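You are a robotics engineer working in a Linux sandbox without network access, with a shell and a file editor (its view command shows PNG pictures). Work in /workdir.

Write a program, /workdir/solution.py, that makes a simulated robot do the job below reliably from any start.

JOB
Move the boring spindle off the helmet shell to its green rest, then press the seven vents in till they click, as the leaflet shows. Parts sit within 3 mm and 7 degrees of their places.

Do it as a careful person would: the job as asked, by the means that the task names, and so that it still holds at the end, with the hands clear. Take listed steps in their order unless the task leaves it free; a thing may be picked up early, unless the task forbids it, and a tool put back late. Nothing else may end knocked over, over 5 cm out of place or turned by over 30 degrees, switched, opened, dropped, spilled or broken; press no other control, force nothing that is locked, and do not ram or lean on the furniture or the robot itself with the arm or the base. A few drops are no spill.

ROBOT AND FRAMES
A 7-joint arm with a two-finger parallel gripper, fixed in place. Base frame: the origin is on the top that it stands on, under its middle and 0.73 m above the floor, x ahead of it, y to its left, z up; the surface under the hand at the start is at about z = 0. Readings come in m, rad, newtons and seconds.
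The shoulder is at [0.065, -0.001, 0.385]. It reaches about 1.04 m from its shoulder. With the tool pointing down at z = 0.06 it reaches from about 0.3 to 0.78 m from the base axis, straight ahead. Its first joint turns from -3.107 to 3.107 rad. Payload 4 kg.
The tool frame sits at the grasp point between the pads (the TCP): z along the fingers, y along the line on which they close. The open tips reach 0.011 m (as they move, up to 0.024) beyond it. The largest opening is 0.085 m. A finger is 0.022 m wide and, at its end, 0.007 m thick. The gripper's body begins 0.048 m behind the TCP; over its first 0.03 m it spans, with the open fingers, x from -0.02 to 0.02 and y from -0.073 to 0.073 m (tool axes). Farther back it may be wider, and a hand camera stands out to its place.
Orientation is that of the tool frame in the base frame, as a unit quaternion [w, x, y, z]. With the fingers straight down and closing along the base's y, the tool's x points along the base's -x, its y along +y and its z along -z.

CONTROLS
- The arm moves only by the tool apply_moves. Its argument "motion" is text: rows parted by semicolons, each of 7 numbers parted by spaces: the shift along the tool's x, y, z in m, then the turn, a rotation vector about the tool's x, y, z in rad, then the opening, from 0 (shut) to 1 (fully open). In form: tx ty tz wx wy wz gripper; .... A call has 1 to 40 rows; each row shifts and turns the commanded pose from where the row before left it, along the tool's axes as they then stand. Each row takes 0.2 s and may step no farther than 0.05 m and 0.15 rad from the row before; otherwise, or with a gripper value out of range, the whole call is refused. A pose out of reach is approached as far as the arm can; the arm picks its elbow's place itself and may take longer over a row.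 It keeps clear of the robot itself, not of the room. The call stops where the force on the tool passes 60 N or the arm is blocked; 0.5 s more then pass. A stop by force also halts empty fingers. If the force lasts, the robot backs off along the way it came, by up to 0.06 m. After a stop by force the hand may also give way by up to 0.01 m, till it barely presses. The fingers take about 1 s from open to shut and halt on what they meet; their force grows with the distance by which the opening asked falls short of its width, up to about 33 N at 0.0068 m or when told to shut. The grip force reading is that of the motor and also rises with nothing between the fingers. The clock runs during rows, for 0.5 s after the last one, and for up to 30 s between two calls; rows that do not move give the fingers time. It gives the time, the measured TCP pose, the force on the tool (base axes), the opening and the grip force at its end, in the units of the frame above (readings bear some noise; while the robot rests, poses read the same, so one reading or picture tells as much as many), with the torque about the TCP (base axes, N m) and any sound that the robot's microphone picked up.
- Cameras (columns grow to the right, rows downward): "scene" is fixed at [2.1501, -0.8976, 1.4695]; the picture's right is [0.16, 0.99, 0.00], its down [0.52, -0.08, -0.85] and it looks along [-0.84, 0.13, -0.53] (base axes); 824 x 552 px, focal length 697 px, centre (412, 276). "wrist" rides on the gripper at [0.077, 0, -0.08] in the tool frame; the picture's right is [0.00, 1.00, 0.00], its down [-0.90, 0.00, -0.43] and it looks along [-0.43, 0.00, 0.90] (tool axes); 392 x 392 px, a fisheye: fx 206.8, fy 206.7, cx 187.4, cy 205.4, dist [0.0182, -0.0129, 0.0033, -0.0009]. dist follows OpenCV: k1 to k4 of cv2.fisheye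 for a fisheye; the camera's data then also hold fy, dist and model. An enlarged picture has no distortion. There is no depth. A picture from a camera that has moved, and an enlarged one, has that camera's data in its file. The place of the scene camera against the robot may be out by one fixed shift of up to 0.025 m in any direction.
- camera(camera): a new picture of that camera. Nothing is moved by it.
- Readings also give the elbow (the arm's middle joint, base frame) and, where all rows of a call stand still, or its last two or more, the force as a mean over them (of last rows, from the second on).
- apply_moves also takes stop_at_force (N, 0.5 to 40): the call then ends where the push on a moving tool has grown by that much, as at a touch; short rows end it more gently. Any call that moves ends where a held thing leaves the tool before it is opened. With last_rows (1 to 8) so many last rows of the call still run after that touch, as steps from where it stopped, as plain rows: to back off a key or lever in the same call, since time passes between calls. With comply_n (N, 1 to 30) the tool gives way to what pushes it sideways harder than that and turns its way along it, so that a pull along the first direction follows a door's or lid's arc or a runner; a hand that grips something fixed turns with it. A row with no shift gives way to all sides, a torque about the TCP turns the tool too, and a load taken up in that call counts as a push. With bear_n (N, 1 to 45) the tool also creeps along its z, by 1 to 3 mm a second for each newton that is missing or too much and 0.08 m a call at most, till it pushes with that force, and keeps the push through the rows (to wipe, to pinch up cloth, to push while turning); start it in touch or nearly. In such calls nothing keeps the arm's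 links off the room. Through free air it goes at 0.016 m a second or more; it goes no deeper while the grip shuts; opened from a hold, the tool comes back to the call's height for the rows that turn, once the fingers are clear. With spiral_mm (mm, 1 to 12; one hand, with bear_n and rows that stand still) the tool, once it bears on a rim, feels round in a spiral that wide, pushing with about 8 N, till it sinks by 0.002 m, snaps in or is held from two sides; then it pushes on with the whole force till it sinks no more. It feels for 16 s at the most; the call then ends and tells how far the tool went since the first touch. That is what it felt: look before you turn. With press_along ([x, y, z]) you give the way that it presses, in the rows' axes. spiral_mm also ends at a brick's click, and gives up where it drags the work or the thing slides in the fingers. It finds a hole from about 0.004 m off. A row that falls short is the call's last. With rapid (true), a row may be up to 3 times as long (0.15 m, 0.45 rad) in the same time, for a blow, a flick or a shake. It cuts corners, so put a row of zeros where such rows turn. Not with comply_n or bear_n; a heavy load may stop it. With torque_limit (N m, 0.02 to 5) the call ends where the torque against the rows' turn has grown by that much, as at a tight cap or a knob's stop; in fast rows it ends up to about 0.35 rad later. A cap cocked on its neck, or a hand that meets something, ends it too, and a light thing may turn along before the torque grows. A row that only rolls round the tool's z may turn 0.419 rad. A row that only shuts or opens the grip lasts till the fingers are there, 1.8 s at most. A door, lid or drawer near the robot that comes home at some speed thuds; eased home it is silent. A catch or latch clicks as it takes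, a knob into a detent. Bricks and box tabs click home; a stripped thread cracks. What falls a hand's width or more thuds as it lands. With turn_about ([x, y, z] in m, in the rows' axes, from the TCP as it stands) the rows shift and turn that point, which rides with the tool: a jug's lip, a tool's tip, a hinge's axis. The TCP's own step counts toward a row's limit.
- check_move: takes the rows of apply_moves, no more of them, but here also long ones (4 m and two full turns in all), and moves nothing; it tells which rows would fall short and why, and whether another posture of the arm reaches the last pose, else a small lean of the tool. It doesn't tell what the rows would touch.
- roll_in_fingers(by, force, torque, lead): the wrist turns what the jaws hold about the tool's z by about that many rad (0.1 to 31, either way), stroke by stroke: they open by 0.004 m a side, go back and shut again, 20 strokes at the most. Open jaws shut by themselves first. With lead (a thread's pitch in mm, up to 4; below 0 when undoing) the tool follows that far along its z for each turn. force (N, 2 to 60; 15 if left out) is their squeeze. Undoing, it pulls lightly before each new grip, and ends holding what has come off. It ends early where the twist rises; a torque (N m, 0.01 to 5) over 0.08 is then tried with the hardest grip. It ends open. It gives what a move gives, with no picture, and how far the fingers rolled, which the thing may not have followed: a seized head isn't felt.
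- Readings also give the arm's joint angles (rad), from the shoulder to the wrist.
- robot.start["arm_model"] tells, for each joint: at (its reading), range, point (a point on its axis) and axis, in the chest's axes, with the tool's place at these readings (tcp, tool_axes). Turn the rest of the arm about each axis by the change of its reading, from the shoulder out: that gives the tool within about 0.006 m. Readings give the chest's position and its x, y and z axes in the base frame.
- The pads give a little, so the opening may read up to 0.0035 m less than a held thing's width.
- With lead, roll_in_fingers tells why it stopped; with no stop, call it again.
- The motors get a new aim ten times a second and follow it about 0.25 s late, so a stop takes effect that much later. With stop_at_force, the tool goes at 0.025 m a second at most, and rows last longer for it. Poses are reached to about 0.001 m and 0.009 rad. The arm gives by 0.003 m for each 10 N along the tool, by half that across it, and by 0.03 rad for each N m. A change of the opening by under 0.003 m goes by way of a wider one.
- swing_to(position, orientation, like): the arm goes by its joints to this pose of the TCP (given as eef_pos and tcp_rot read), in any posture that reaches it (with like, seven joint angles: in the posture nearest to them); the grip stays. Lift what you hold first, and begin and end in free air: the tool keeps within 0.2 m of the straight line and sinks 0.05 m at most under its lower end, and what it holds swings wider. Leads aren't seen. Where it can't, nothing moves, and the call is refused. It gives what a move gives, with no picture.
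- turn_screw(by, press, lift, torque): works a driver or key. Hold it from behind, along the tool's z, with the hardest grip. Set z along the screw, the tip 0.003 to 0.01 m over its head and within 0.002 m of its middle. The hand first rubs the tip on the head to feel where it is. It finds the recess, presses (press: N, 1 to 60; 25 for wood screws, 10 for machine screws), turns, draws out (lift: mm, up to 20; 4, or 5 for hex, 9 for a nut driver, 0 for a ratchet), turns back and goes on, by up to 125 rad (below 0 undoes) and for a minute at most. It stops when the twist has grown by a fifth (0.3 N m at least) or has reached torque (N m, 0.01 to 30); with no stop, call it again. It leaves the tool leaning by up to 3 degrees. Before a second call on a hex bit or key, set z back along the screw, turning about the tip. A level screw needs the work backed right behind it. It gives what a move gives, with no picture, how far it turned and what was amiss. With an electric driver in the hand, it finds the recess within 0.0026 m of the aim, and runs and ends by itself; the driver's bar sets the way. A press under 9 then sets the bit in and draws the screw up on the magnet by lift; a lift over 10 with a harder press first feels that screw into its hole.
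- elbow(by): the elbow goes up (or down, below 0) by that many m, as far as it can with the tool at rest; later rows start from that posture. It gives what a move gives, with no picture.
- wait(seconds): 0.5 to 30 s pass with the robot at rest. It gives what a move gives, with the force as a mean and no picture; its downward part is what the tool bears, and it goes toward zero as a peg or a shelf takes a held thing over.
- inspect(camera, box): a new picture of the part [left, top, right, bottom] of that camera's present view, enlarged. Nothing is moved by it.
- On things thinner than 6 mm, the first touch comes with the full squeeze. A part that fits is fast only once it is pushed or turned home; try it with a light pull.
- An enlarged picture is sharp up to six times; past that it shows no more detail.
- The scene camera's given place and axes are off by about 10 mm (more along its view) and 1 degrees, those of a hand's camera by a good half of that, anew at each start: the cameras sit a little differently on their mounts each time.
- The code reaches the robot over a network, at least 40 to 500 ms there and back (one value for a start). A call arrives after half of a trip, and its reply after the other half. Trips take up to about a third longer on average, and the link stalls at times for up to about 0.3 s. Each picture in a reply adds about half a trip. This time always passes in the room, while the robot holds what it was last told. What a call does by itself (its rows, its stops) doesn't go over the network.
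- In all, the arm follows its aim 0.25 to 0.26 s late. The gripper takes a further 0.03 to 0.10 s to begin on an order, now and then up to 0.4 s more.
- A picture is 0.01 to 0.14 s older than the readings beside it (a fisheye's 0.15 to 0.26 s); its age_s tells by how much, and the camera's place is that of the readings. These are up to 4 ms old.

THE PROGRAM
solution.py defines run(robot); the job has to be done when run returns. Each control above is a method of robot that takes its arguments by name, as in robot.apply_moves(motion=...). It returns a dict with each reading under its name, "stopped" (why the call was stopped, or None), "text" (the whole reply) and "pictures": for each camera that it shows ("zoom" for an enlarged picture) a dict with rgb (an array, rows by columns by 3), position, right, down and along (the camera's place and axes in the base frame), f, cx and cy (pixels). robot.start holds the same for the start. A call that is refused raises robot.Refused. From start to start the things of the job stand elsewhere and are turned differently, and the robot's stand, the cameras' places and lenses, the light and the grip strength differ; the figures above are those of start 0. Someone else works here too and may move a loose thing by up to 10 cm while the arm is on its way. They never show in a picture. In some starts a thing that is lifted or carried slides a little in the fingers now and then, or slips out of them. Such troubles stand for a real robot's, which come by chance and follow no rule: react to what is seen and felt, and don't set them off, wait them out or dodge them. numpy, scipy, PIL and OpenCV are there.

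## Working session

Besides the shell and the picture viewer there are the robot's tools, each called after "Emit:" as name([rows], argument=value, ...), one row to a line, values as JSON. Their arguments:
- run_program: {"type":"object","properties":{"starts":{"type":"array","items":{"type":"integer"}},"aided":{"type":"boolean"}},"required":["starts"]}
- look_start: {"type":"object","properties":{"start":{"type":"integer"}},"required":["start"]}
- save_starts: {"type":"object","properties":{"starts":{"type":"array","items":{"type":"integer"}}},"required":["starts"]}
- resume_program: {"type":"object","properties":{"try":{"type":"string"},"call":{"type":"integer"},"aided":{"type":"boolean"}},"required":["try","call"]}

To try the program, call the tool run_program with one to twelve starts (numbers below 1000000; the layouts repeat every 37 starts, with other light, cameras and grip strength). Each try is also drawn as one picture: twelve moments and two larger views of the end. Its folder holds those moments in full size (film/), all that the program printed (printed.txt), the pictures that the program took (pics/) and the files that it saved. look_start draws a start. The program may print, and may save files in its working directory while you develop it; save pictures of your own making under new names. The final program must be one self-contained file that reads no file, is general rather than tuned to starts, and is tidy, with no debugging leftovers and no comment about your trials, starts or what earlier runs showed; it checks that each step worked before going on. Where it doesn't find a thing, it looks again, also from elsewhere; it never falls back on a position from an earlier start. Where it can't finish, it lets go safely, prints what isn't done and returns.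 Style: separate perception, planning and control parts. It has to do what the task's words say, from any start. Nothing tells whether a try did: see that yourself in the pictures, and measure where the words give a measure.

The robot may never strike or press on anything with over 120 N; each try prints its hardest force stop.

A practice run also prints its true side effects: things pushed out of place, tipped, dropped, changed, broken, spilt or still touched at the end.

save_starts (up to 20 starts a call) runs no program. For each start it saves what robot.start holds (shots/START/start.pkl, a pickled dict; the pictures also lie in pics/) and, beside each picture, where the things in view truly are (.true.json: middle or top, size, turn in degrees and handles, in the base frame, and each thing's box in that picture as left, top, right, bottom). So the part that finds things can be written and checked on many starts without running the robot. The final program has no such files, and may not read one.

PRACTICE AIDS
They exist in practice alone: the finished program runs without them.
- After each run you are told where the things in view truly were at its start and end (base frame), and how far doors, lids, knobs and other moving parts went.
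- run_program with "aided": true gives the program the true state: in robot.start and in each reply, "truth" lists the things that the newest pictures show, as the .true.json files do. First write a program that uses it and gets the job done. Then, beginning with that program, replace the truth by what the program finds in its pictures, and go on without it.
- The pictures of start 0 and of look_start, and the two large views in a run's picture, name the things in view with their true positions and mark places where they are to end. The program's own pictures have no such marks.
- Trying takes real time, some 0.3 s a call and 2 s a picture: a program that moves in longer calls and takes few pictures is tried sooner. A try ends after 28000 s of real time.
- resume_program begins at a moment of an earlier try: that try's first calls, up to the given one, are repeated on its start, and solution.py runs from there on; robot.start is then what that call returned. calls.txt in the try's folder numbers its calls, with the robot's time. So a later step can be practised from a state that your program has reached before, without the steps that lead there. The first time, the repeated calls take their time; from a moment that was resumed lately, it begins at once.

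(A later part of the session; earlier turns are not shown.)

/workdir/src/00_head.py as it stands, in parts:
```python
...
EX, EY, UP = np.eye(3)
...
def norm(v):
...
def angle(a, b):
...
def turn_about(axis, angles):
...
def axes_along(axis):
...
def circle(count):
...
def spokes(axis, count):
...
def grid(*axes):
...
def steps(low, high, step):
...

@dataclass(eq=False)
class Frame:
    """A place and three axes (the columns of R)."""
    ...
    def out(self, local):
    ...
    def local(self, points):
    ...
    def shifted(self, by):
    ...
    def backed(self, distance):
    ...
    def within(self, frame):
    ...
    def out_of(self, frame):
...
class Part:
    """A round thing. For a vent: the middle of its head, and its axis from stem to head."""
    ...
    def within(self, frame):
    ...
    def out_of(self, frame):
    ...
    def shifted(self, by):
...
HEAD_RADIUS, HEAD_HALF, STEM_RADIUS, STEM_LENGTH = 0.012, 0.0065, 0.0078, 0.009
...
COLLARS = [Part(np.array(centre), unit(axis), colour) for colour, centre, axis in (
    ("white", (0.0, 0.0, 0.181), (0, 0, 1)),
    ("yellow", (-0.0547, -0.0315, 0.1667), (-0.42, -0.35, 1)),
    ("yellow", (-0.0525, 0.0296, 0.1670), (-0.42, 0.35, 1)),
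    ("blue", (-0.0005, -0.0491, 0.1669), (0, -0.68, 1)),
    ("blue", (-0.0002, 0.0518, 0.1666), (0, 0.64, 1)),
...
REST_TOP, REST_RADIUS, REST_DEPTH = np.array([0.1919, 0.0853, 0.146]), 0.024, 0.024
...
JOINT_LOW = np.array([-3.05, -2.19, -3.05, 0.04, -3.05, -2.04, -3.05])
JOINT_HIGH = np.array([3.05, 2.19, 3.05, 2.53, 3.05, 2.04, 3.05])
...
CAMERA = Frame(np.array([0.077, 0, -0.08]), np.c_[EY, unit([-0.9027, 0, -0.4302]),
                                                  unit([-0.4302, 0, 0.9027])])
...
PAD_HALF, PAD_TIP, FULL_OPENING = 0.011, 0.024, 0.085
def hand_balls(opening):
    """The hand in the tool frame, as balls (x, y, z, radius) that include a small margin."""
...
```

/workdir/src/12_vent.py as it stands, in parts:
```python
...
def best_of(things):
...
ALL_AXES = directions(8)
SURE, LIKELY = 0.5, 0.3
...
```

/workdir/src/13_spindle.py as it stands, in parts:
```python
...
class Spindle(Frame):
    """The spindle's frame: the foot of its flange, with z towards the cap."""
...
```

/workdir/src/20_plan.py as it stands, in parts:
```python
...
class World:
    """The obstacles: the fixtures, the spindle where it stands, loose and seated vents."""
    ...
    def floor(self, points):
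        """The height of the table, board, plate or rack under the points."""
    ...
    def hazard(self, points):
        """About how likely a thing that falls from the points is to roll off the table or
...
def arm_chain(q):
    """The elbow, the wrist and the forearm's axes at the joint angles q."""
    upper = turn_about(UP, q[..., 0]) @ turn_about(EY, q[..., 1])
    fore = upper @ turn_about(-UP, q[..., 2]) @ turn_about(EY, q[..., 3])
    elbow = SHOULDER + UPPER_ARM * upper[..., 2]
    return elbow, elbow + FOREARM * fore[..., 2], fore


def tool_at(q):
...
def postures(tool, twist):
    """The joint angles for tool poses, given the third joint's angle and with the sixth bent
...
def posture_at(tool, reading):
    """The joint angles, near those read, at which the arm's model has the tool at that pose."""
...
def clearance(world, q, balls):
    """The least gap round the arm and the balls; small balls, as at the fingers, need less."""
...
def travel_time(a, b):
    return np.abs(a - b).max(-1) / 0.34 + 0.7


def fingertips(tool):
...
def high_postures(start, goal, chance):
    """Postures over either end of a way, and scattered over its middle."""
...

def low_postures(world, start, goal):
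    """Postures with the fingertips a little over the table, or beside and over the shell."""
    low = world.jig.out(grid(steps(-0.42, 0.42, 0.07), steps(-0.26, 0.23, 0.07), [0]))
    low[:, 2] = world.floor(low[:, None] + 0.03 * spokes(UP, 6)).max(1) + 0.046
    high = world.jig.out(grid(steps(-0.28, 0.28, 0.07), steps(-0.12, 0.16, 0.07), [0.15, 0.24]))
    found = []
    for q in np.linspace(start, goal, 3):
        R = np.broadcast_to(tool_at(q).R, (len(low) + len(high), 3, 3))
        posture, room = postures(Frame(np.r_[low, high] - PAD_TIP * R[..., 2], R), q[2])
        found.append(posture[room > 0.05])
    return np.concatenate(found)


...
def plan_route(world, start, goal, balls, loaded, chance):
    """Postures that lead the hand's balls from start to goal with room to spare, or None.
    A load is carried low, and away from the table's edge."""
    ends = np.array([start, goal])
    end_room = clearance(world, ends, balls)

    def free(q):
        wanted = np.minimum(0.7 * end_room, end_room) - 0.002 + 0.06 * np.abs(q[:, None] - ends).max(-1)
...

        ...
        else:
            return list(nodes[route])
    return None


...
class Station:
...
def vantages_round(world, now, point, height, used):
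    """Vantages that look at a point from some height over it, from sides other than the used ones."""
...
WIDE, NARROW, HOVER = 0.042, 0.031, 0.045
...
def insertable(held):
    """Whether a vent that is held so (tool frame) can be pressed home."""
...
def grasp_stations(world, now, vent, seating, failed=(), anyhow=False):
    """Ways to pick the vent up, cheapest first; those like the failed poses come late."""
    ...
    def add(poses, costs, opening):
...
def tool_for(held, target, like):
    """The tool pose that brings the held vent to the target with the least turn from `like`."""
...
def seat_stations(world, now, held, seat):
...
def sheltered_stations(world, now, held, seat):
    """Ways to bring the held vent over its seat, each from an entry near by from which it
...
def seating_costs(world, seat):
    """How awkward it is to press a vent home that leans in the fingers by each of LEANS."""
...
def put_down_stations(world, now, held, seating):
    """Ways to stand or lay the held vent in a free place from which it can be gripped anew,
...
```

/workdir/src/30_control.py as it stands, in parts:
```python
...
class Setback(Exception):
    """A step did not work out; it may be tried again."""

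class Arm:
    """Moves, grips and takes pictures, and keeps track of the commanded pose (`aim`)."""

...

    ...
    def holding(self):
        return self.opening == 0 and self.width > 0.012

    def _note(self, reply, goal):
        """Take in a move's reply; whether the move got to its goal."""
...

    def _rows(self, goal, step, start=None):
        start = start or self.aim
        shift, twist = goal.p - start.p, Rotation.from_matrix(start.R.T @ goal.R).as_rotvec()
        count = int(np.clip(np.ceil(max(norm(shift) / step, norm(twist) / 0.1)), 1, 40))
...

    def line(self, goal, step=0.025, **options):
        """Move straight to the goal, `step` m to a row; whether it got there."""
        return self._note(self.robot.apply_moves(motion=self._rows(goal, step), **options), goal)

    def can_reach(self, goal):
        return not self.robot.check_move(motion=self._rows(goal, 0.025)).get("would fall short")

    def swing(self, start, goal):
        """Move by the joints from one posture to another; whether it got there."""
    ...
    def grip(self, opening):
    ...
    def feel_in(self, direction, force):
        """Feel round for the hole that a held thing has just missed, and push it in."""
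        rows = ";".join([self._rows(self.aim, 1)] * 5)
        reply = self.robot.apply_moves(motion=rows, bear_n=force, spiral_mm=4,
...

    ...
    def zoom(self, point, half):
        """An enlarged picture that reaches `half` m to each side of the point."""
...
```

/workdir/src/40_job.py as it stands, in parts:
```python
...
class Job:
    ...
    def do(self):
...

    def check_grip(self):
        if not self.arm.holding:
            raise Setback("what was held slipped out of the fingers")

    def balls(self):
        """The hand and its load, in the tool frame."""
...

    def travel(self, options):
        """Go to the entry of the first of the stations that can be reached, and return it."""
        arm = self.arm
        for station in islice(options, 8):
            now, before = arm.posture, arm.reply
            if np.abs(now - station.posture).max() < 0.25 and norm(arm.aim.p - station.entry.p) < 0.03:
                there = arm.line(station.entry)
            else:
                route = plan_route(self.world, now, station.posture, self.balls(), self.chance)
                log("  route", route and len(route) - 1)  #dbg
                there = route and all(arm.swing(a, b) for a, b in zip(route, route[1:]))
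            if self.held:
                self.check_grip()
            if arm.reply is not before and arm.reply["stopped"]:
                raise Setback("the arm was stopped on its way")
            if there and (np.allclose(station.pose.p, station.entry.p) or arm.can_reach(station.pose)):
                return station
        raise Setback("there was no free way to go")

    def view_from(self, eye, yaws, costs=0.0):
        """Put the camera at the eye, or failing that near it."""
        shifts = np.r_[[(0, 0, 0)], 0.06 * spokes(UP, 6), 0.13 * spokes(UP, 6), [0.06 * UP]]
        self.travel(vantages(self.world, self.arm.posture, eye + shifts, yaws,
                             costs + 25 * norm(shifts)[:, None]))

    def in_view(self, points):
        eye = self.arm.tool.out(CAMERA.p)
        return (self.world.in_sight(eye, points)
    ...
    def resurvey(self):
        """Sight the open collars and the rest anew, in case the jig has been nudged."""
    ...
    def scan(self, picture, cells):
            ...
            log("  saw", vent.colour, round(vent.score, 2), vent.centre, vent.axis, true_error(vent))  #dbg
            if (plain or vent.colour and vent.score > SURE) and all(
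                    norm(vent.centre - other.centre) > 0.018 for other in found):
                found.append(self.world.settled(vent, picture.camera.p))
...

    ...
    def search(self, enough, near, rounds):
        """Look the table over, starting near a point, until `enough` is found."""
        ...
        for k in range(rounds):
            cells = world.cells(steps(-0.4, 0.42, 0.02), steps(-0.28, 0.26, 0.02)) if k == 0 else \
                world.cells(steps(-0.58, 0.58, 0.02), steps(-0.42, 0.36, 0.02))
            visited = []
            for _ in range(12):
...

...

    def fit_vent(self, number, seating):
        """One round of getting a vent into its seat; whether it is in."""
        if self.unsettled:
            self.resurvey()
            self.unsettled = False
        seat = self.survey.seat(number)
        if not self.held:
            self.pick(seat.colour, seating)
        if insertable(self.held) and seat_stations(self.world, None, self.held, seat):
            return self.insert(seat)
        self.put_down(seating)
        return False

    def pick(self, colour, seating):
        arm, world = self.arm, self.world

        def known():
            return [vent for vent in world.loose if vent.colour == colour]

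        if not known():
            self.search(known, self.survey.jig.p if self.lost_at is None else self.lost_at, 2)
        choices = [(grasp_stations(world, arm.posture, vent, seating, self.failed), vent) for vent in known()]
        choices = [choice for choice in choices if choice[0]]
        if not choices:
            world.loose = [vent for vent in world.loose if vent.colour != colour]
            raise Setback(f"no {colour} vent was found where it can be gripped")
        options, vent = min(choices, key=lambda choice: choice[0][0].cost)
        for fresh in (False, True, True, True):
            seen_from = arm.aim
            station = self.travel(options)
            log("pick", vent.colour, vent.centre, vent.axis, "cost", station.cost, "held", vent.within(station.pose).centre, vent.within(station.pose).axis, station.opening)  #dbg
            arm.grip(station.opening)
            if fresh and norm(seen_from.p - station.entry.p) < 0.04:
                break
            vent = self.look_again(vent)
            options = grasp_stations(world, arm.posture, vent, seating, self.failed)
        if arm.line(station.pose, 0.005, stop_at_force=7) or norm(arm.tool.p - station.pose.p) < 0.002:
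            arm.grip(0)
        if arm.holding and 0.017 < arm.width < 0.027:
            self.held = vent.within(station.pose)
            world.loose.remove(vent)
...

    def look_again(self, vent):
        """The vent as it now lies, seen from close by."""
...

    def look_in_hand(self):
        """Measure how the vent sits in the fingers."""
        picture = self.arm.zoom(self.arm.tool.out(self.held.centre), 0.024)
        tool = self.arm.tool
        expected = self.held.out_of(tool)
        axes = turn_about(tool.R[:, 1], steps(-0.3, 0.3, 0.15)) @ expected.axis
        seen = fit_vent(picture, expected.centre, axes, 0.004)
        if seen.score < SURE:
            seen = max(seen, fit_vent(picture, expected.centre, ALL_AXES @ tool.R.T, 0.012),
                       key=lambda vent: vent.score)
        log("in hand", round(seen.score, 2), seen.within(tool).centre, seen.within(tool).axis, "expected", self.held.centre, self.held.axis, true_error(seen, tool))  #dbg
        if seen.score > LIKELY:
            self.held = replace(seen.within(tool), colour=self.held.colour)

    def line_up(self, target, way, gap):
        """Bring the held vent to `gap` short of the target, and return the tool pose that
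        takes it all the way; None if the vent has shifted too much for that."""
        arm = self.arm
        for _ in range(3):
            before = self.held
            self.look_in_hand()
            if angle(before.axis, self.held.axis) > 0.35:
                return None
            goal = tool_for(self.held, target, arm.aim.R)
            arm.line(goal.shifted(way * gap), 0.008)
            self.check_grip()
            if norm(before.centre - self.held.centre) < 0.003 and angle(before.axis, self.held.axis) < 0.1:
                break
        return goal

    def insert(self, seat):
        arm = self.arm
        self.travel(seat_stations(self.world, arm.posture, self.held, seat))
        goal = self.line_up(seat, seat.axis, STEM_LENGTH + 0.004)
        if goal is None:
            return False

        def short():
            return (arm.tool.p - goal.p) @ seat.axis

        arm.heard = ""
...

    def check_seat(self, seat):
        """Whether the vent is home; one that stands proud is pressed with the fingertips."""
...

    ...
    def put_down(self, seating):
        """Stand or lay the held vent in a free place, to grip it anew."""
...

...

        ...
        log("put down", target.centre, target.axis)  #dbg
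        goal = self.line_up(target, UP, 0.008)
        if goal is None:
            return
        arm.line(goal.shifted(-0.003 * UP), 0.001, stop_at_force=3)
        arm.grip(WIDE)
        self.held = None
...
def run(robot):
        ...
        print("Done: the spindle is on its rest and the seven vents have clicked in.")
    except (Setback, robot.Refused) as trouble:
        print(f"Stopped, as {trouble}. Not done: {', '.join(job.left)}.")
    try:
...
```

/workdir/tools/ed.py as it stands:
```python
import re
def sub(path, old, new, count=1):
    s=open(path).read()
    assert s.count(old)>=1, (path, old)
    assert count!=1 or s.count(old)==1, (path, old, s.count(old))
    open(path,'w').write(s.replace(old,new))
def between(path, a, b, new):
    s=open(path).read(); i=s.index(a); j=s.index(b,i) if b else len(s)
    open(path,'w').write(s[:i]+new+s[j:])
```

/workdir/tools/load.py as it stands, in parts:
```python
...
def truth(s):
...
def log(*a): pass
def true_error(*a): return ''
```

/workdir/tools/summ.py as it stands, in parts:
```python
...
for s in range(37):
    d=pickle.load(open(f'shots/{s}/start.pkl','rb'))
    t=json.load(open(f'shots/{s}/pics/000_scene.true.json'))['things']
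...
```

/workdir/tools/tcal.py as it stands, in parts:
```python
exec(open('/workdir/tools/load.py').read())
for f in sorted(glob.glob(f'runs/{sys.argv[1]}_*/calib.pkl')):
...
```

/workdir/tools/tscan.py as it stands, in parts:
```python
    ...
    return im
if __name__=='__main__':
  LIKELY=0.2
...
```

```bash
cd /workdir && cat > /tmp/e.py <<'EOF'
exec(open('tools/ed.py').read())
H,P,C,J='src/00_head.py','src/20_plan.py','src/30_control.py','src/40_job.py'
sub(C,'''class Arm:''','''class DeadEnd(Exception):
    """A step did not work out, and trying it again would not help."""


class Arm:''')
sub(C,'''    def _rows(self, goal, step, start=None):
        start = start or self.aim
''','''    def _rows(self, start, goal, step):
''')
sub(C,'''        return self._note(self.robot.apply_moves(motion=self._rows(goal, step), **options), goal)

    def can_reach(self, goal):
        return not self.robot.check_move(motion=self._rows(goal, 0.025)).get("would fall short")
''','''        return self.path([(goal, step)], **options)

    def path(self, legs, **options):
        """Move along straight legs, each a goal and its m to a row; whether it got to the end."""
        poses = [self.aim] + [goal for goal, _ in legs]
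        rows = ";".join(self._rows(start, *leg) for start, leg in zip(poses, legs))
        return self._note(self.robot.apply_moves(motion=rows, **options), poses[-1])

    def can_reach(self, goal):
        return not self.robot.check_move(motion=self._rows(self.aim, goal, 0.025)).get("would fall short")
''')
sub(C,'[self._rows(self.aim, 1)] * 5','[self._rows(self.aim, self.aim, 1)] * 5')
sub(C,'self.opening == 0 and self.width > 0.012','self.opening == 0 and self.width > 0.009')

sub(J,'''    def check_grip(self):
        if not self.arm.holding:''','''    def check_grip(self):
        if self.held and not self.arm.holding:''')
between(J,'    def travel(self, options):','    def view_from(','''    def travel(self, options):
        """Go to the entry of the first of the stations that can be reached, and return it."""
        arm = self.arm
        for station in islice(options, 8):
            now, before = arm.posture, arm.reply
            if np.abs(now - station.posture).max() < 0.25 and norm(arm.aim.p - station.entry.p) < 0.03:
                there = arm.line(station.entry)
            else:
                there = self.follow(plan_route(self.world, now, station.posture, self.balls(),
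                                               bool(self.held), self.chance))
            self.check_grip()
            if arm.reply is not before and arm.reply["stopped"]:
                raise Setback("the arm was stopped on its way")
            if there and (np.allclose(station.pose.p, station.entry.p) or arm.can_reach(station.pose)):
                return station
        raise Setback("there was no free way to go")

    def follow(self, route):
        """Swing from posture to posture; whether the arm got to the last."""
        log("  route", route and len(route) - 1, route and self.held and np.round(self.world.jig.local(fingertips(tool_at(np.array(route)))), 2).tolist())  #dbg
        for start, goal in zip(route, route[1:]):
            self.check_grip()
            if not self.arm.swing(start, goal):
                return False
        return bool(route)

''')
sub(P,'with room to spare, or None.\n','with room to spare, if any do.\n')
sub(P,'''            return list(nodes[route])
    return None
''','''            return list(nodes[route])
    return []
''')
sub(J,'''            if (plain or vent.colour and vent.score > SURE) and all(
                    norm(vent.centre - other.centre) > 0.018 for other in found):''','''            if (plain or vent.colour and vent.score > SURE) and all(
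                    norm(vent.centre - other.centre) > 0.018 for other in found + self.world.seated):''')
between(J,'            cells = world.cells(steps(-0.4, 0.42','            visited = []','''            cells = world.cells(steps(-0.58, 0.58, 0.02), steps(-0.34, 0.36, 0.02))
            if k == 0:
                cells = cells[np.all(np.abs(world.jig.local(cells)) < (0.43, 0.29, 0.05), 1)]
''')
between(J,'    def fit_vent(self, number, seating):','    def look_again(','''    def fit_vent(self, number, seating):
        """One round of getting a vent into its seat; whether it is in."""
        if self.unsettled:
            self.resurvey()
            self.unsettled = False
        seat = self.survey.seat(number)
        if not self.held:
            self.pick(*self.choose(seat.colour, seating), seating)
        if insertable(self.held) and seat_stations(self.world, None, self.held, seat):
            return self.insert(seat)
        self.put_down(seating)
        return False

    def choose(self, colour, seating):
        """The vent of that colour that is best to grip, and the ways to grip it."""
        arm, world = self.arm, self.world

        def known():
            return [vent for vent in world.loose if vent.colour == colour]

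        if not known():
            self.search(known, self.survey.jig.p if self.lost_at is None else self.lost_at, 3)
        if not known():
            raise DeadEnd(f"no {colour} vent was found")
        for anyhow in (False, True):
            choices = [(vent, grasp_stations(world, arm.posture, vent, seating, self.failed, anyhow))
                       for vent in known()]
            choices = [choice for choice in choices if choice[1]]
            if choices:
                return min(choices, key=lambda choice: choice[1][0].cost)
        vent = known()[-1]
        self.travel(vantages_round(world, arm.posture, vent.centre, 0.22, [arm.tool.out(CAMERA.p)]))
        self.look_again(vent)
        raise Setback(f"the {colour} vent lies where it cannot be gripped")

    def pick(self, vent, options, seating):
        arm, world = self.arm, self.world
        for fresh in (False, True, True, True):
            seen_from = arm.aim
            station = self.travel(options)
            log("pick", vent.colour, vent.centre, vent.axis, "cost", station.cost, "held", vent.within(station.pose).centre, vent.within(station.pose).axis, station.opening, "J", world.jig.local(vent.centre))  #dbg
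            arm.grip(station.opening)
            if fresh and norm(seen_from.p - station.entry.p) < 0.04:
                break
            self.failed.append(station.pose)
            vent = self.look_again(vent)
            self.failed.pop()
            options = grasp_stations(world, arm.posture, vent, seating, self.failed, True)
        arm.line(station.pose, 0.005, stop_at_force=7)
        if norm(arm.tool.p - station.pose.p) < 0.005:
            arm.grip(0)
        if not (arm.holding and arm.width < 0.031):
            self.failed.append(station.pose)
            arm.grip(station.opening)
            arm.line(station.entry)
            raise Setback("the grip on the vent failed")
        self.held = vent.within(arm.aim)
        world.loose.remove(vent)
        lifted = arm.aim.shifted(0.011 * UP)
        arm.path([(lifted, 0.006), (lifted.backed(0.018), 0.01)])
        self.look_in_hand()

''')
between(J,'    def look_in_hand(self):','    def check_seat(','''    def look_in_hand(self):
        """Measure how the vent sits in the fingers; whether that is about as it was thought to."""
        self.check_grip()
        picture = self.arm.zoom(self.arm.tool.out(self.held.centre), 0.024)
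        self.check_grip()
        tool, before = self.arm.tool, self.held
        expected = before.out_of(tool)
        axes = turn_about(tool.R[:, 1], steps(-0.3, 0.3, 0.15)) @ expected.axis
        seen = fit_vent(picture, expected.centre, axes, 0.004)
        if seen.score < SURE:
            seen = best_of([seen, fit_vent(picture, expected.centre, ALL_AXES @ tool.R.T, 0.012)])
        log("in hand", round(seen.score, 2), seen.within(tool).centre, seen.within(tool).axis, "expected", self.held.centre, self.held.axis, true_error(seen, tool))  #dbg
        if seen.score > LIKELY:
            self.held = replace(seen.within(tool), colour=before.colour)
        return norm(before.centre - self.held.centre) < 0.003 and angle(before.axis, self.held.axis) < 0.15

    def insert(self, seat):
        arm = self.arm
        self.travel(sheltered_stations(self.world, arm.posture, self.held, seat))
        if not self.look_in_hand():
            return False
        goal = tool_for(self.held, seat, arm.aim.R)

        def over(gap):
            return goal.shifted(gap * seat.axis)

        def short():
            return (arm.tool.p - goal.p) @ seat.axis

        arm.heard = ""
        arm.path([(over(HOVER), 0.035), (over(STEM_LENGTH + 0.005), 0.016), (over(STEM_LENGTH - 0.002), 0.0025)])
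        log("mouth", (arm.tool.p - goal.p) @ axes_along(seat.axis) * 1000, arm.reply["contact_force"])  #dbg
        if arm.holding:
            arm.line(goal, 0.0015, stop_at_force=7)
        if arm.holding and short() > STEM_LENGTH - 0.0015:
            arm.feel_in(-seat.axis, 12)
        if arm.holding and short() > STEM_LENGTH - 0.0025:
            arm.line(arm.aim.shifted(0.025 * seat.axis))
            self.unsettled = True
            raise Setback("the vent did not enter its hole")
        if arm.holding:
            arm.line(arm.aim.shifted(-(short() + 0.008) * seat.axis), 0.001, stop_at_force=20)
            log("pushed", short(), arm.heard)  #dbg
            arm.line(arm.tool)
            arm.grip(0.036)
        self.held = None
        arm.line(over(0.05))
        arm.grip(WIDE)
        return self.check_seat(seat)

''')
sub(J,'''        goal = self.line_up(target, UP, 0.008)
        if goal is None:
            return
        arm.line(goal.shifted(-0.003 * UP), 0.001, stop_at_force=3)
''','''        if not self.look_in_hand():
            return
        goal = tool_for(self.held, target, arm.aim.R)
        arm.line(goal.shifted(0.006 * UP), 0.008)
        arm.line(goal.shifted(-0.003 * UP), 0.001, stop_at_force=3)
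''')
sub(J,'''    except (Setback, robot.Refused) as trouble:
        print(f"Stopped''','''    except (Setback, DeadEnd, robot.Refused) as trouble:
        print(f"Stopped''')
EOF
python /tmp/e.py && cat > tools/tplan.py <<'EOF'
exec(open('/workdir/tools/load.py').read())
def truth_vents(s):
    J,V=truth(s); out=[]
    for x in V:
        t=np.radians(x['tilt']); a=np.radians(x['yaw'])
        ax=np.array([np.sin(t)*np.cos(a),np.sin(t)*np.sin(a),np.cos(t)])
        out.append(Part(np.array(x['centre'])+ax*0.0045,ax,x['name'].split()[0]))
    return J,out
def start_q(s):
    d=pickle.load(open(f'shots/{s}/start.pkl','rb')); qm=np.array(d['joint angles'])
    T=Frame(np.array(d['eef_pos']),Rotation.from_quat(np.roll(d['tcp_rot'],-1)).as_matrix())
    return posture_at(T,qm)
rng=np.random.default_rng(0)
VB=np.r_[hand_balls(0.024),[(0,0,PAD_TIP,0.018)]]
if __name__=='__main__':
  allr=[]
  for s in map(int,sys.argv[1:]) if len(sys.argv)>1 else range(37):
    J,V=truth_vents(s); w=World(J); w.spindle=Spindle(J.out(REST_TOP),J.R); w.loose=list(V)
    q=start_q(s)
    t0=time.time(); o=f'{s:2d}'; tt=0; tr=0; tp=[]
    def go(st,loaded):
        global q,tt,tr
        t1=time.time()
        r=plan_route(w,q,st.posture,VB if loaded else hand_balls(WIDE),loaded,rng); q=st.posture
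        if not r: return 'NOROUTE'
        t=sum(travel_time(a,b) for a,b in zip(r,r[1:])); tt+=t
        if not loaded: return f'{len(r)-1}'
        tp.append(time.time()-t1)
        ways=[fingertips(tool_at(np.linspace(a,b,12))) for a,b in zip(r,r[1:])]
        risk=sum(travel_time(a,b)*w.hazard(x).mean() for a,b,x in zip(r,r[1:],ways)); tr+=risk
        allr.append((s,J.local(np.concatenate(ways))))
        return f'{len(r)-1}({t:.0f}s {risk:.2f})'
    for c in COLLARS:
        vs=[v for v in w.loose if v.colour==c.colour]
        if not vs: o+=' | -'; continue
        v=vs[0]; o+=f' | {v.colour[0]}{np.degrees(angle(v.axis,UP)):.0f}'
        seat=c.shifted(c.axis*HEAD_HALF).out_of(J); sc=seating_costs(w,seat)
        for _ in range(4):
            st=grasp_stations(w,q,v,sc,(),True)
            if not st: o+=' NOGRASP'; w.loose.remove(v); break
            st=st[0]; held=v.within(st.pose); o+=f' c{st.cost:.1f}{"n" if st.opening<WIDE else ""} r'+go(st,False); w.loose.remove(v)
            q=posture_at(st.pose.shifted(0.011*UP).backed(0.018),q)
            if insertable(held):
                t1=time.time(); ss=sheltered_stations(w,q,held,seat); ts=time.time()-t1
                o+=(','+go(ss[0],True) if ss else ' NOSEAT'); w.seated.append(seat); break
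            p=next(put_down_stations(w,q,held,sc),None)
            if p is None: o+=' NOPUT'; break
            o+=','+go(p[0],True)+' put'; v=p[1]; w.loose.append(v)
    print(o,f' [{time.time()-t0:.0f}s, travel {tt:.0f} risk {tr:.2f} plan {np.mean(tp):.2f} {np.max(tp):.2f} shelter {ts:.2f}]',flush=True)
  pickle.dump(allr,open('/tmp/routes.pkl','wb'))
EOF
python tools/tplan.py 0 1 2 3 27 28
```

```text
 0 | w0 c2.2 r1,2(3s 0.12) | y0 c1.4 r2,2(3s 0.08) | y0 c1.0 r2,3(8s 0.21) | b0 c1.5 r2,4(8s 0.28) | b0 c2.5 r2,2(4s 0.13) | r0 c3.3 r3,NOROUTE | r12 c2.6 r2,4(8s 0.23)  [29s, travel 72 risk 1.05 plan 1.47 3.27 shelter 0.15]
 1 | w0 c1.9 r2,3(6s 0.16) | y0 c1.8 r2,3(6s 0.15) | y90 c4.6 r2,3(9s 0.12) put c1.4 r2,3(6s 0.32) | b0 c1.2 r3,4(9s 0.25) | b0 c1.6 r2,2(7s 0.12) | r0 c1.3 r2,2(4s 0.20) | r0 c1.4 r2,2(5s 0.20)  [24s, travel 93 risk 1.52 plan 1.14 2.81 shelter 0.17]
 2 | w0 c1.9 r1,4(8s 0.32) | y0 c1.2 r1,1(2s 0.07) | y0 c1.2 r2,4(8s 0.27) | b0 c1.2 r2,3(7s 0.20) | b90 c9.8n r2,2(4s 0.03) put c5.1 r2,2(9s 0.12) put c1.0 r2,2(5s 0.10) | r0 c2.3 r3,5(11s 0.24) | r0 c1.6 r2,4(6s 0.24)  [32s, travel 108 risk 1.59 plan 1.68 4.44 shelter 0.12]
 3 | w0 c1.1 r1,2(3s 0.09) | y0 c1.4 r2,2(4s 0.12) | y0 c1.5 r3,3(7s 0.21) | b180 c11.1 r3,4(8s 0.10) put c4.6 r2,3(8s 0.10) put c1.6 r2,3(7s 0.21) | b0 c1.7 r2,3(7s 0.17) | r90 c8.8 r2,2(4s 0.04) put c6.0 r2,NOROUTE put c1.2 r2,3(6s 0.23) | r180 c11.0 r2,3(7s 0.10) put c4.6 r2,2(7s 0.07) put c1.6 r2,3(7s 0.28)  [38s, travel 149 risk 1.72 plan 1.07 3.49 shelter 0.16]
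27 | w0 c1.2 r1,3(7s 0.12) | y0 c1.9 r2,2(3s 0.08) | y90 c6.0 r2,3(9s 0.13) put c1.1 r2,3(7s 0.35) | b180 c11.2 r2,3(7s 0.16) put c4.6 r2,2(7s 0.10) put c1.5 r3,3(6s 0.23) | b10 c2.6 r2,3(5s 0.12) | r0 c2.0 r3,3(6s 0.23) | r0 c1.8 r2,4(8s 0.22)  [38s, travel 121 risk 1.75 plan 1.87 6.17 shelter 0.23]
28 | w0 c1.4 r2,3(6s 0.17) | y0 c1.6 r2,1(4s 0.12) | y0 c1.0 r2,NOROUTE | b0 c1.4 r2,4(9s 0.30) | b90 c9.7 r2,2(4s 0.03) put c5.0 r2,2(10s 0.29) put c1.9 r2,2(4s 0.08) | r0 c21.0n r2,2(3s 0.02) put c1.3 r2,2(4s 0.18) | r0 c1.3 r3,3(7s 0.36)  [44s, travel 104 risk 1.56 plan 1.35 5.84 shelter 0.14]
```

```bash
cd /workdir && cat > /tmp/dbg.py <<'EOF'
import sys
src=open('/workdir/tools/tplan.py').read()
src=src.replace("rng=np.random.default_rng(0)","""rng=np.random.default_rng(0)
CASES=[]
_pr=plan_route
def plan_route(*a):
    import copy
    t=time.time(); r=_pr(*a)
    if a[4]: CASES.append((a[0].jig.p,a[0].jig.R,[v.centre for v in a[0].loose+a[0].seated],a[1],a[2],bool(r),time.time()-t))
    return r
""").replace("  pickle.dump(allr","  pickle.dump(CASES,open('/tmp/cases%s.pkl'%sys.argv[1],'wb'));pickle.dump(allr")
exec(src)
EOF
(python /tmp/dbg.py 0 1 2 3 27 28 > /dev/null &  python /tmp/dbg.py 4 5 8 14 19 33 | cut -c1-400; wait)
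cat > tools/troute.py <<'EOF'
exec(open('/workdir/tools/load.py').read())
VB=np.r_[hand_balls(0.024),[(0,0,PAD_TIP,0.018)]]
cases=sum((pickle.load(open(f,'rb')) for f in sorted(glob.glob('/tmp/cases*.pkl'))),[])
def world_of(c):
    J=Frame(c[0],c[1]); w=World(J); w.spindle=Spindle(J.out(REST_TOP),J.R); w.loose=[Part(p,UP) for p in c[2]]; return w
if __name__=='__main__':
    rng=np.random.default_rng(0); R=[]
    for k,c in enumerate(cases):
        w=world_of(c); t=time.time(); r=plan_route(w,c[3],c[4],VB,True,rng); t=time.time()-t
        ways=[fingertips(tool_at(np.linspace(a,b,12))) for a,b in zip(r,r[1:])]
        R.append((t,bool(r),sum(travel_time(a,b) for a,b in zip(r,r[1:])),sum(travel_time(a,b)*w.hazard(x).mean() for a,b,x in zip(r,r[1:],ways))))
        if not r or t>1.5: print(k,np.round(R[-1],2),w.jig.local(fingertips(tool_at(np.array([c[3],c[4]])))).round(2).tolist(),(c[4]-c[3]).round(1),clearance(w,np.array([c[3],c[4]]),VB))
    R=np.array(R); print(len(R),'plan',R[:,0].mean(),R[:,0].max(),'fail',(R[:,1]==0).sum(),'time',R[:,2].mean(),'risk',R[:,3].mean(),R[:,3].max())
EOF
python tools/troute.py
```

```text
 4 | w0 c2.6 r2,3(7s 0.20) | y0 c1.5 r2,2(4s 0.09) | y180 c11.1 r2,4(8s 0.11) put c4.5 r2,1(8s 0.09) put c1.2 r1,3(10s 0.30) | b0 c1.1 r2,3(6s 0.27) | b0 c1.3 r2,4(8s 0.26) | r10 c2.1 r2,3(6s 0.17) | r0 c1.5 r2,3(5s 0.22)  [31s, travel 100 risk 1.71 plan 1.76 4.22 shelter 0.16]
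 5 | w12 c2.8 r2,4(7s 0.16) | y90 c8.2 r2,2(4s 0.08) put c4.9 r2,4(10s 0.11) put c1.5 r2,1(2s 0.08) | y0 c1.0 r2,3(6s 0.27) | b0 c1.3 r3,3(6s 0.23) | b0 c1.5 r2,3(7s 0.12) | r0 c2.0 r3,4(7s 0.29) | r0 c1.5 r2,3(8s 0.38)  [42s, travel 104 risk 1.72 plan 2.05 5.35 shelter 0.15]
 8 | w0 c1.3 r1,2(4s 0.13) | y0 c1.4 r1,1(3s 0.11) | y0 c1.1 r2,4(10s 0.19) | b0 c1.2 r2,4(11s 0.26) | b0 c1.3 r2,2(5s 0.14) | r0 c1.6 r2,2(5s 0.14) | r0 c1.5 r2,NOROUTE  [22s, travel 70 risk 0.98 plan 0.99 2.17 shelter 0.11]
14 | w0 c1.7 r1,2(4s 0.12) | y0 c1.4 r1,1(3s 0.08) | y0 c1.3 r3,3(7s 0.13) | b0 c1.5 r2,3(5s 0.24) | b0 c2.2 r2,2(3s 0.12) | r0 c1.3 r2,2(5s 0.21) | r0 c1.7 r2,4(10s 0.17)  [14s, travel 72 risk 1.08 plan 0.68 1.77 shelter 0.32]
19 | w0 c1.3 r2,2(5s 0.21) | y11 c1.7 r2,2(4s 0.12) | y0 c1.3 r2,3(5s 0.25) | b0 c1.2 r2,4(10s 0.25) | b0 c1.7 r2,2(5s 0.15) | r0 c1.8 r2,4(9s 0.22) | r0 c1.4 r2,2(4s 0.19)  [19s, travel 74 risk 1.39 plan 0.77 1.38 shelter 0.11]
33 | w0 c2.8 r1,3(5s 0.13) | y0 c1.4 r1,2(4s 0.10) | y0 c1.5 r2,NOROUTE | b0 c1.0 r2,4(8s 0.27) | b0 c1.2 r2,2(6s 0.11) | r180 c11.3 r2,3(7s 0.11) put c5.9 r2,4(9s 0.12) put c1.1 r2,2(3s 0.18) | r0 c1.4 r2,3(5s 0.22)  [33s, travel 88 risk 1.24 plan 1.12 3.24 shelter 0.14]
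2 [5.15 0.   0.   0.  ] [[0.35, 0.03, 0.05], [-0.07, 0.04, 0.21]] [ 1.  -0.5 -0.   0.8  0.4  0.1  0.5] [0.0238 0.0409]
5 [6.27 0.   0.   0.  ] [[-0.13, -0.16, 0.05], [0.01, 0.04, 0.23]] [ 0.8 -0.8  0.9 -0.3 -1.2 -0.1 -2.7] [0.0131 0.0404]
6 [1.87 1.   8.57 0.23] [[0.32, -0.07, 0.06], [0.0, 0.05, 0.23]] [ 0.8 -0.6  0.   0.2  0.8  0.2 -1.8] [0.0273 0.048 ]
10 [2.59 1.   6.24 0.29] [[0.13, -0.21, 0.04], [-0.07, 0.04, 0.21]] [ 0.8 -0.3 -0.5 -0.   1.3  0.5  0.7] [0.0361 0.0483]
11 [1.74 1.   9.24 0.25] [[0.39, 0.04, 0.05], [-0.04, 0.03, 0.23]] [ 0.2 -0.9  0.   1.2 -0.5 -0.  -1.8] [0.0383 0.0396]
15 [3.72 1.   9.02 0.3 ] [[-0.06, -0.19, 0.04], [0.0, 0.05, 0.23]] [-0.3 -0.5 -0.9 -0.6  1.4  0.1  1.2] [0.0352 0.0645]
17 [2.41 1.   6.26 0.3 ] [[0.1, -0.18, 0.04], [-0.07, 0.04, 0.21]] [ 0.7 -0.2 -0.4 -0.2  1.3  0.6 -1. ] [0.0265 0.0483]
23 [3.52 1.   5.65 0.24] [[0.36, -0.04, 0.05], [0.01, 0.04, 0.23]] [ 0.5 -0.4  0.   0.2 -0.2  0.8 -0.2] [0.0383 0.0406]
26 [6.41 0.   0.   0.  ] [[0.27, 0.13, 0.05], [-0.08, 0.05, 0.21]] [ 0.7 -0.9  0.   1.1  0.5 -0.4 -0.7] [0.023  0.0574]
32 [6.41 0.   0.   0.  ] [[0.18, -0.2, 0.03], [0.23, -0.21, 0.04]] [-1.7  0.5 -1.   0.1 -0.2 -0.3  1.3] [0.0253 0.0312]
34 [2.75 1.   8.01 0.1 ] [[0.3, -0.22, 0.03], [0.25, -0.2, 0.03]] [ 1.1 -0.3  0.5  0.4  0.8 -0.6 -1.6] [0.0229 0.0257]
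36 [2.   1.   7.76 0.27] [[0.25, -0.21, 0.04], [0.0, 0.05, 0.23]] [ 0.7 -0.3  0.  -0.5  1.5  0.6 -1.7] [0.04   0.0406]
39 [4.98 0.   0.   0.  ] [[0.3, -0.19, 0.03], [0.27, -0.21, 0.04]] [-1.   0.6 -1.  -0.9 -1.6  0.9  1.5] [0.0267 0.0322]
40 [3.18 1.   7.5  0.32] [[0.28, -0.21, 0.04], [-0.07, 0.04, 0.21]] [ 1.3 -0.4  0.   0.4  0.5  0.4  1. ] [0.036  0.0483]
41 [2.34 1.   8.14 0.13] [[0.2, -0.25, 0.03], [0.18, -0.2, 0.03]] [ 1.2 -0.3  0.5  0.5  0.8 -0.8 -1.7] [0.0229 0.0257]
49 [3.13 0.   0.   0.  ] [[0.33, -0.08, 0.05], [-0.07, 0.05, 0.21]] [ 1.1 -0.4 -0.   0.4  0.4  0.4  0.1] [0.0263 0.0404]
50 [5.54 0.   0.   0.  ] [[0.38, 0.08, 0.05], [-0.04, 0.03, 0.23]] [-0.5 -0.4 -1.5  1.3  1.3 -0.2  0.8] [0.0383 0.0395]
56 [2.02 1.   9.71 0.3 ] [[0.08, -0.19, 0.04], [0.01, 0.03, 0.23]] [ 1.3 -0.1  0.1 -1.   1.4  1.1  1.4] [0.0336 0.0408]
57 [2.58 1.   6.51 0.2 ] [[-0.2, -0.2, 0.04], [-0.01, 0.04, 0.24]] [ 0.2 -0.1  0.4 -1.  -0.9  0.9  0.1] [0.0235 0.0575]
61 [3.8  1.   9.09 0.36] [[0.15, -0.21, 0.04], [-0.08, 0.05, 0.21]] [ 1.  -0.4 -0.  -0.4  2.3  0.3 -1.6] [0.0411 0.0574]
62 [3.24 1.   6.67 0.25] [[0.34, -0.08, 0.05], [-0.04, 0.03, 0.23]] [ 0.3 -0.6 -0.   0.6 -0.8  0.2 -1.2] [0.0304 0.0393]
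63 [3.21 1.   7.96 0.26] [[-0.19, -0.16, 0.05], [0.01, 0.08, 0.21]] [ 0.   0.1 -0.4 -1.1  1.2  1.   1.2] [0.0329 0.0544]
65 [3.23 1.   4.43 0.24] [[0.35, 0.0, 0.05], [0.0, 0.05, 0.23]] [ 0.4 -0.7  0.   0.8  0.3 -0.  -0.9] [0.0393 0.0452]
68 [ 2.49  1.   10.41  0.13] [[-0.31, 0.11, 0.04], [-0.33, 0.11, 0.05]] [-1.7  0.4 -1.  -0.5 -1.4 -0.   1.9] [0.026  0.0307]
70 [5.08 1.   6.22 0.28] [[0.34, -0.09, 0.05], [-0.07, 0.05, 0.21]] [ 1.1 -0.5 -0.   0.7  0.5  0.2 -0.1] [0.0337 0.0513]
71 [1.92 1.   6.94 0.23] [[0.34, -0.19, 0.04], [-0.04, 0.03, 0.23]] [ 0.4 -0.7 -0.   0.8 -1.  -0.1 -0.5] [0.0378 0.0385]
73 [7.04 0.   0.   0.  ] [[-0.09, -0.16, 0.05], [0.0, 0.03, 0.23]] [ 1.1 -0.4  0.1 -0.6  0.8  0.5  1.2] [0.0387 0.0377]
74 [5.25 1.   6.98 0.39] [[0.03, -0.16, 0.05], [0.01, 0.03, 0.23]] [ 1.2 -0.   0.1 -0.9  1.3  1.1  1.6] [0.0395 0.0406]
77 [ 2.14  1.   10.17  0.19] [[0.39, -0.05, 0.05], [-0.07, 0.05, 0.21]] [ 0.9 -0.7  0.   0.9  0.3 -0.   0.7] [0.0383 0.0542]
78 [ 1.75  1.   11.15  0.26] [[0.35, 0.08, 0.05], [-0.04, 0.03, 0.23]] [ 0.3 -0.8 -0.   0.9 -0.2  0.1 -2.6] [0.0321 0.0396]
81 [6.58 0.   0.   0.  ] [[0.12, -0.2, 0.04], [0.01, 0.04, 0.23]] [ 1.  -0.2  0.  -0.4  0.8  0.7  2.8] [0.0383 0.0405]
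88 [1.96 1.   9.81 0.17] [[0.26, 0.11, 0.05], [0.01, 0.04, 0.23]] [ 0.9 -0.2  0.  -0.6  0.8  0.5  1.5] [0.0378 0.044 ]
91 [2.35 1.   5.83 0.28] [[0.13, -0.18, 0.04], [-0.08, 0.05, 0.2]] [ 0.7 -0.3 -0.5  0.   1.   0.5 -0.9] [0.0293 0.0335]
98 [5.6 0.  0.  0. ] [[0.28, 0.08, 0.05], [-0.08, 0.05, 0.21]] [ 0.6 -0.6  0.   0.7  0.6  0.1  0.1] [0.0289 0.0586]
104 [4.8  1.   6.14 0.25] [[0.39, -0.02, 0.05], [0.01, 0.04, 0.23]] [ 0.5 -0.5  0.   0.4 -0.1  0.7 -0.3] [0.0383 0.0406]
105 plan 1.6408320608593168 7.042088508605957 fail 10 time 5.6430146861167065 risk 0.15365092025576862 0.3893228620207704
```

```bash
cd /workdir && cat > /tmp/e.py <<'EOF'
exec(open('tools/ed.py').read())
H,P,C,J='src/00_head.py','src/20_plan.py','src/30_control.py','src/40_job.py'
between(P,'def low_postures(','@dataclass\nclass Station','''def low_postures(world, start, goal, chance):
    """Postures with the fingertips a little over the table, or beside and over the shell."""
    low = world.jig.out(grid(steps(-0.42, 0.42, 0.03), steps(-0.26, 0.23, 0.03), [0]))
    low[:, 2] = world.floor(low[:, None] + 0.03 * spokes(UP, 6)).max(1) + 0.046
    high = world.jig.out(chance.uniform([-0.35, -0.2, 0.06], [0.35, 0.2, 0.33], (400, 3)))
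    between = start + chance.random((len(low) + len(high), 1)) * (goal - start)
    R = tool_at(between).R
    found, room = postures(Frame(np.r_[low, high] - PAD_TIP * R[..., 2], R), between[:, 2])
    return found[room > 0.05]


def cheapest_way(nodes, pairs, costs, passable):
    """The cheapest passable way from the first node to the last over the pairs; may be empty."""
    graph = csr_matrix((costs, pairs), (len(nodes), len(nodes)))
    graph, passed = graph.maximum(graph.T), set()
    for _ in range(300):
        lengths, onward = dijkstra(graph, indices=len(nodes) - 1, return_predecessors=True)
        if lengths[0] == np.inf:
            break
        way = [0]
        while way[-1] != len(nodes) - 1:
            way.append(onward[way[-1]])
        for a, b in zip(way, way[1:]):
            if (a, b) not in passed and not passable(nodes[a], nodes[b]):
                graph[a, b] = graph[b, a] = np.inf
                break
            passed.add((a, b))
        else:
            return nodes[way]
    return nodes[:0]


def plan_route(world, start, goal, balls, loaded, chance):
    """Postures that lead the hand's balls from start to goal with room to spare, if any do.
    A load is carried low, and away from the table's edge."""
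    ends = np.array([start, goal])
    end_room = clearance(world, ends, balls)

    def free(q):
        wanted = np.minimum(0.7 * end_room, end_room) - 0.002 + 0.06 * np.abs(q[:, None] - ends).max(-1)
        return clearance(world, q, balls) > np.minimum(wanted.min(1), 0.035)

    def passable(a, b):
        return free(np.linspace(a, b, 3 + int(np.abs(a - b).max() / 0.035))).all()

    def costs(a, b, stop):
        hazard = world.hazard(fingertips(tool_at(np.linspace(a, b, 9)[1::2]))).mean(0) if loaded else 0
        return (travel_time(a, b) + stop + 0.5 * norm(a - b)) * (1 + 60 * hazard)

    if not loaded and passable(start, goal):
        return [start, goal]
    for neighbours in (10, 20):
        nodes = high_postures(start, goal, chance)
        if loaded:
            nodes = np.r_[nodes, low_postures(world, start, goal, chance)]
        usable = np.all((nodes > JOINT_LOW + 0.05) & (nodes < JOINT_HIGH - 0.05), 1) & free(nodes)
        nodes = np.r_[[start], nodes[usable & (nodes[:, 3] > 0.25) & (nodes[:, 5] > 0.15)], [goal]]
        places = np.c_[fingertips(tool_at(nodes)), 0.07 * nodes]
        near = np.argsort(norm(places[:, None] - places), 1)[:, 1:neighbours + 1]
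        a, b = np.repeat(np.arange(len(nodes)), near.shape[1]), near.ravel()
        nodes = cheapest_way(nodes, (a, b), costs(nodes[a], nodes[b], 0), passable)
        if len(nodes):
            a, b = np.triu_indices(len(nodes), 1)
            return list(cheapest_way(nodes, (a, b), costs(nodes[a], nodes[b], 0.9), passable))
    return []


''')
sub(P,"return np.abs(a - b).max(-1) / 0.34 + 0.7","return np.abs(a - b).max(-1) / 0.34")
EOF
python /tmp/e.py; sed -i 's/travel_time(a,b)/(travel_time(a,b)+.7)/g' tools/troute.py tools/tplan.py; python tools/troute.py
```

```text
105 plan 0.39506182897658576 0.9374008178710938 fail 0 time 6.81422375209975 risk 0.20998987438650973 0.5344595146587554
```

```bash
cd /workdir && (python tools/tplan.py 0 1 2 3 4 5 6 7 8 9 10 11 12 13 14 15 16 17 > /tmp/a.txt & python tools/tplan.py 18 19 20 21 22 23 24 25 26 27 28 29 30 31 32 33 34 35 36 > /tmp/b.txt; wait); cat /tmp/a.txt /tmp/b.txt | grep -c "NO"; cat /tmp/a.txt /tmp/b.txt | grep "NO"; cat /tmp/a.txt /tmp/b.txt | grep -o "\[.*" | head -40 | cut -c1-60 | pr -2 -t -w 130; python - <<'EOF'
import pickle,numpy as np,cv2
R=pickle.load(open('/tmp/routes.pkl','rb'))
im=np.full((620,1000,3),255,np.uint8)
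f=lambda p:(int(500+p[0]*1000),int(270-p[1]*1000))
cv2.ellipse(im,f((0,0)),(130,107),0,0,360,(0,0,0),2); cv2.line(im,f((-.5,-.34)),f((.5,-.34)),(0,0,0),2); cv2.circle(im,f((.192,.085)),24,(0,160,0),2)
for s,w in R[:70]:
    for a,b in zip(w,w[1:]):
        t=np.clip((a[2]-0.03)/0.2,0,1); cv2.line(im,f(a),f(b),(int(255*(1-t)),0,int(255*t)),1,cv2.LINE_AA)
cv2.imwrite('view/a.png',im)
EOF
```

```text
0
[18s, travel 95 risk 2.03 plan 0.63 1.04 shelter 0.19]		 [14s, travel 81 risk 1.79 plan 0.36 0.71 shelter 0.16]
[18s, travel 97 risk 1.84 plan 0.50 0.84 shelter 0.17]		 [17s, travel 87 risk 2.00 plan 0.59 1.25 shelter 0.23]
[21s, travel 113 risk 2.04 plan 0.43 0.71 shelter 0.17]		 [23s, travel 125 risk 1.93 plan 0.51 1.02 shelter 0.15]
[32s, travel 174 risk 2.12 plan 0.47 0.70 shelter 0.20]		 [20s, travel 109 risk 1.91 plan 0.40 0.71 shelter 0.20]
[24s, travel 109 risk 1.99 plan 0.53 1.09 shelter 0.15]		 [43s, travel 145 risk 1.97 plan 0.39 0.85 shelter 0.22]
[26s, travel 112 risk 2.12 plan 0.44 0.77 shelter 0.19]		 [22s, travel 112 risk 1.87 plan 0.47 0.68 shelter 0.16]
[25s, travel 130 risk 1.87 plan 0.37 0.57 shelter 0.17]		 [14s, travel 91 risk 1.72 plan 0.48 0.90 shelter 0.16]
[13s, travel 97 risk 1.79 plan 0.36 0.49 shelter 0.12]		 [13s, travel 76 risk 1.85 plan 0.41 0.86 shelter 0.30]
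[14s, travel 85 risk 1.71 plan 0.47 0.61 shelter 0.15]		 [22s, travel 135 risk 1.99 plan 0.50 0.97 shelter 0.18]
[12s, travel 66 risk 1.30 plan 0.45 0.73 shelter 0.18]		 [33s, travel 115 risk 2.07 plan 0.42 0.87 shelter 0.17]
[34s, travel 132 risk 2.31 plan 0.60 1.47 shelter 0.16]		 [25s, travel 91 risk 1.76 plan 0.42 0.82 shelter 0.15]
[18s, travel 87 risk 2.30 plan 0.69 1.44 shelter 0.14]		 [14s, travel 90 risk 2.08 plan 0.40 0.67 shelter 0.10]
[21s, travel 114 risk 1.57 plan 0.43 0.66 shelter 0.17]		 [14s, travel 71 risk 1.19 plan 0.47 0.93 shelter 0.19]
[12s, travel 81 risk 1.58 plan 0.35 0.49 shelter 0.15]		 [15s, travel 93 risk 2.30 plan 0.52 0.91 shelter 0.19]
[12s, travel 86 risk 1.25 plan 0.35 0.53 shelter 0.16]		 [20s, travel 102 risk 1.69 plan 0.43 0.85 shelter 0.17]
[23s, travel 110 risk 1.75 plan 0.55 1.54 shelter 0.16]		 [13s, travel 100 risk 2.00 plan 0.47 0.66 shelter 0.13]
[28s, travel 107 risk 2.03 plan 0.37 0.80 shelter 0.13]		 [12s, travel 85 risk 1.70 plan 0.41 0.70 shelter 0.08]
[16s, travel 82 risk 1.58 plan 0.48 0.73 shelter 0.18]		 [34s, travel 77 risk 1.22 plan 0.32 0.76 shelter 0.18]
[21s, travel 117 risk 2.67 plan 0.45 0.69 shelter 0.18]
```

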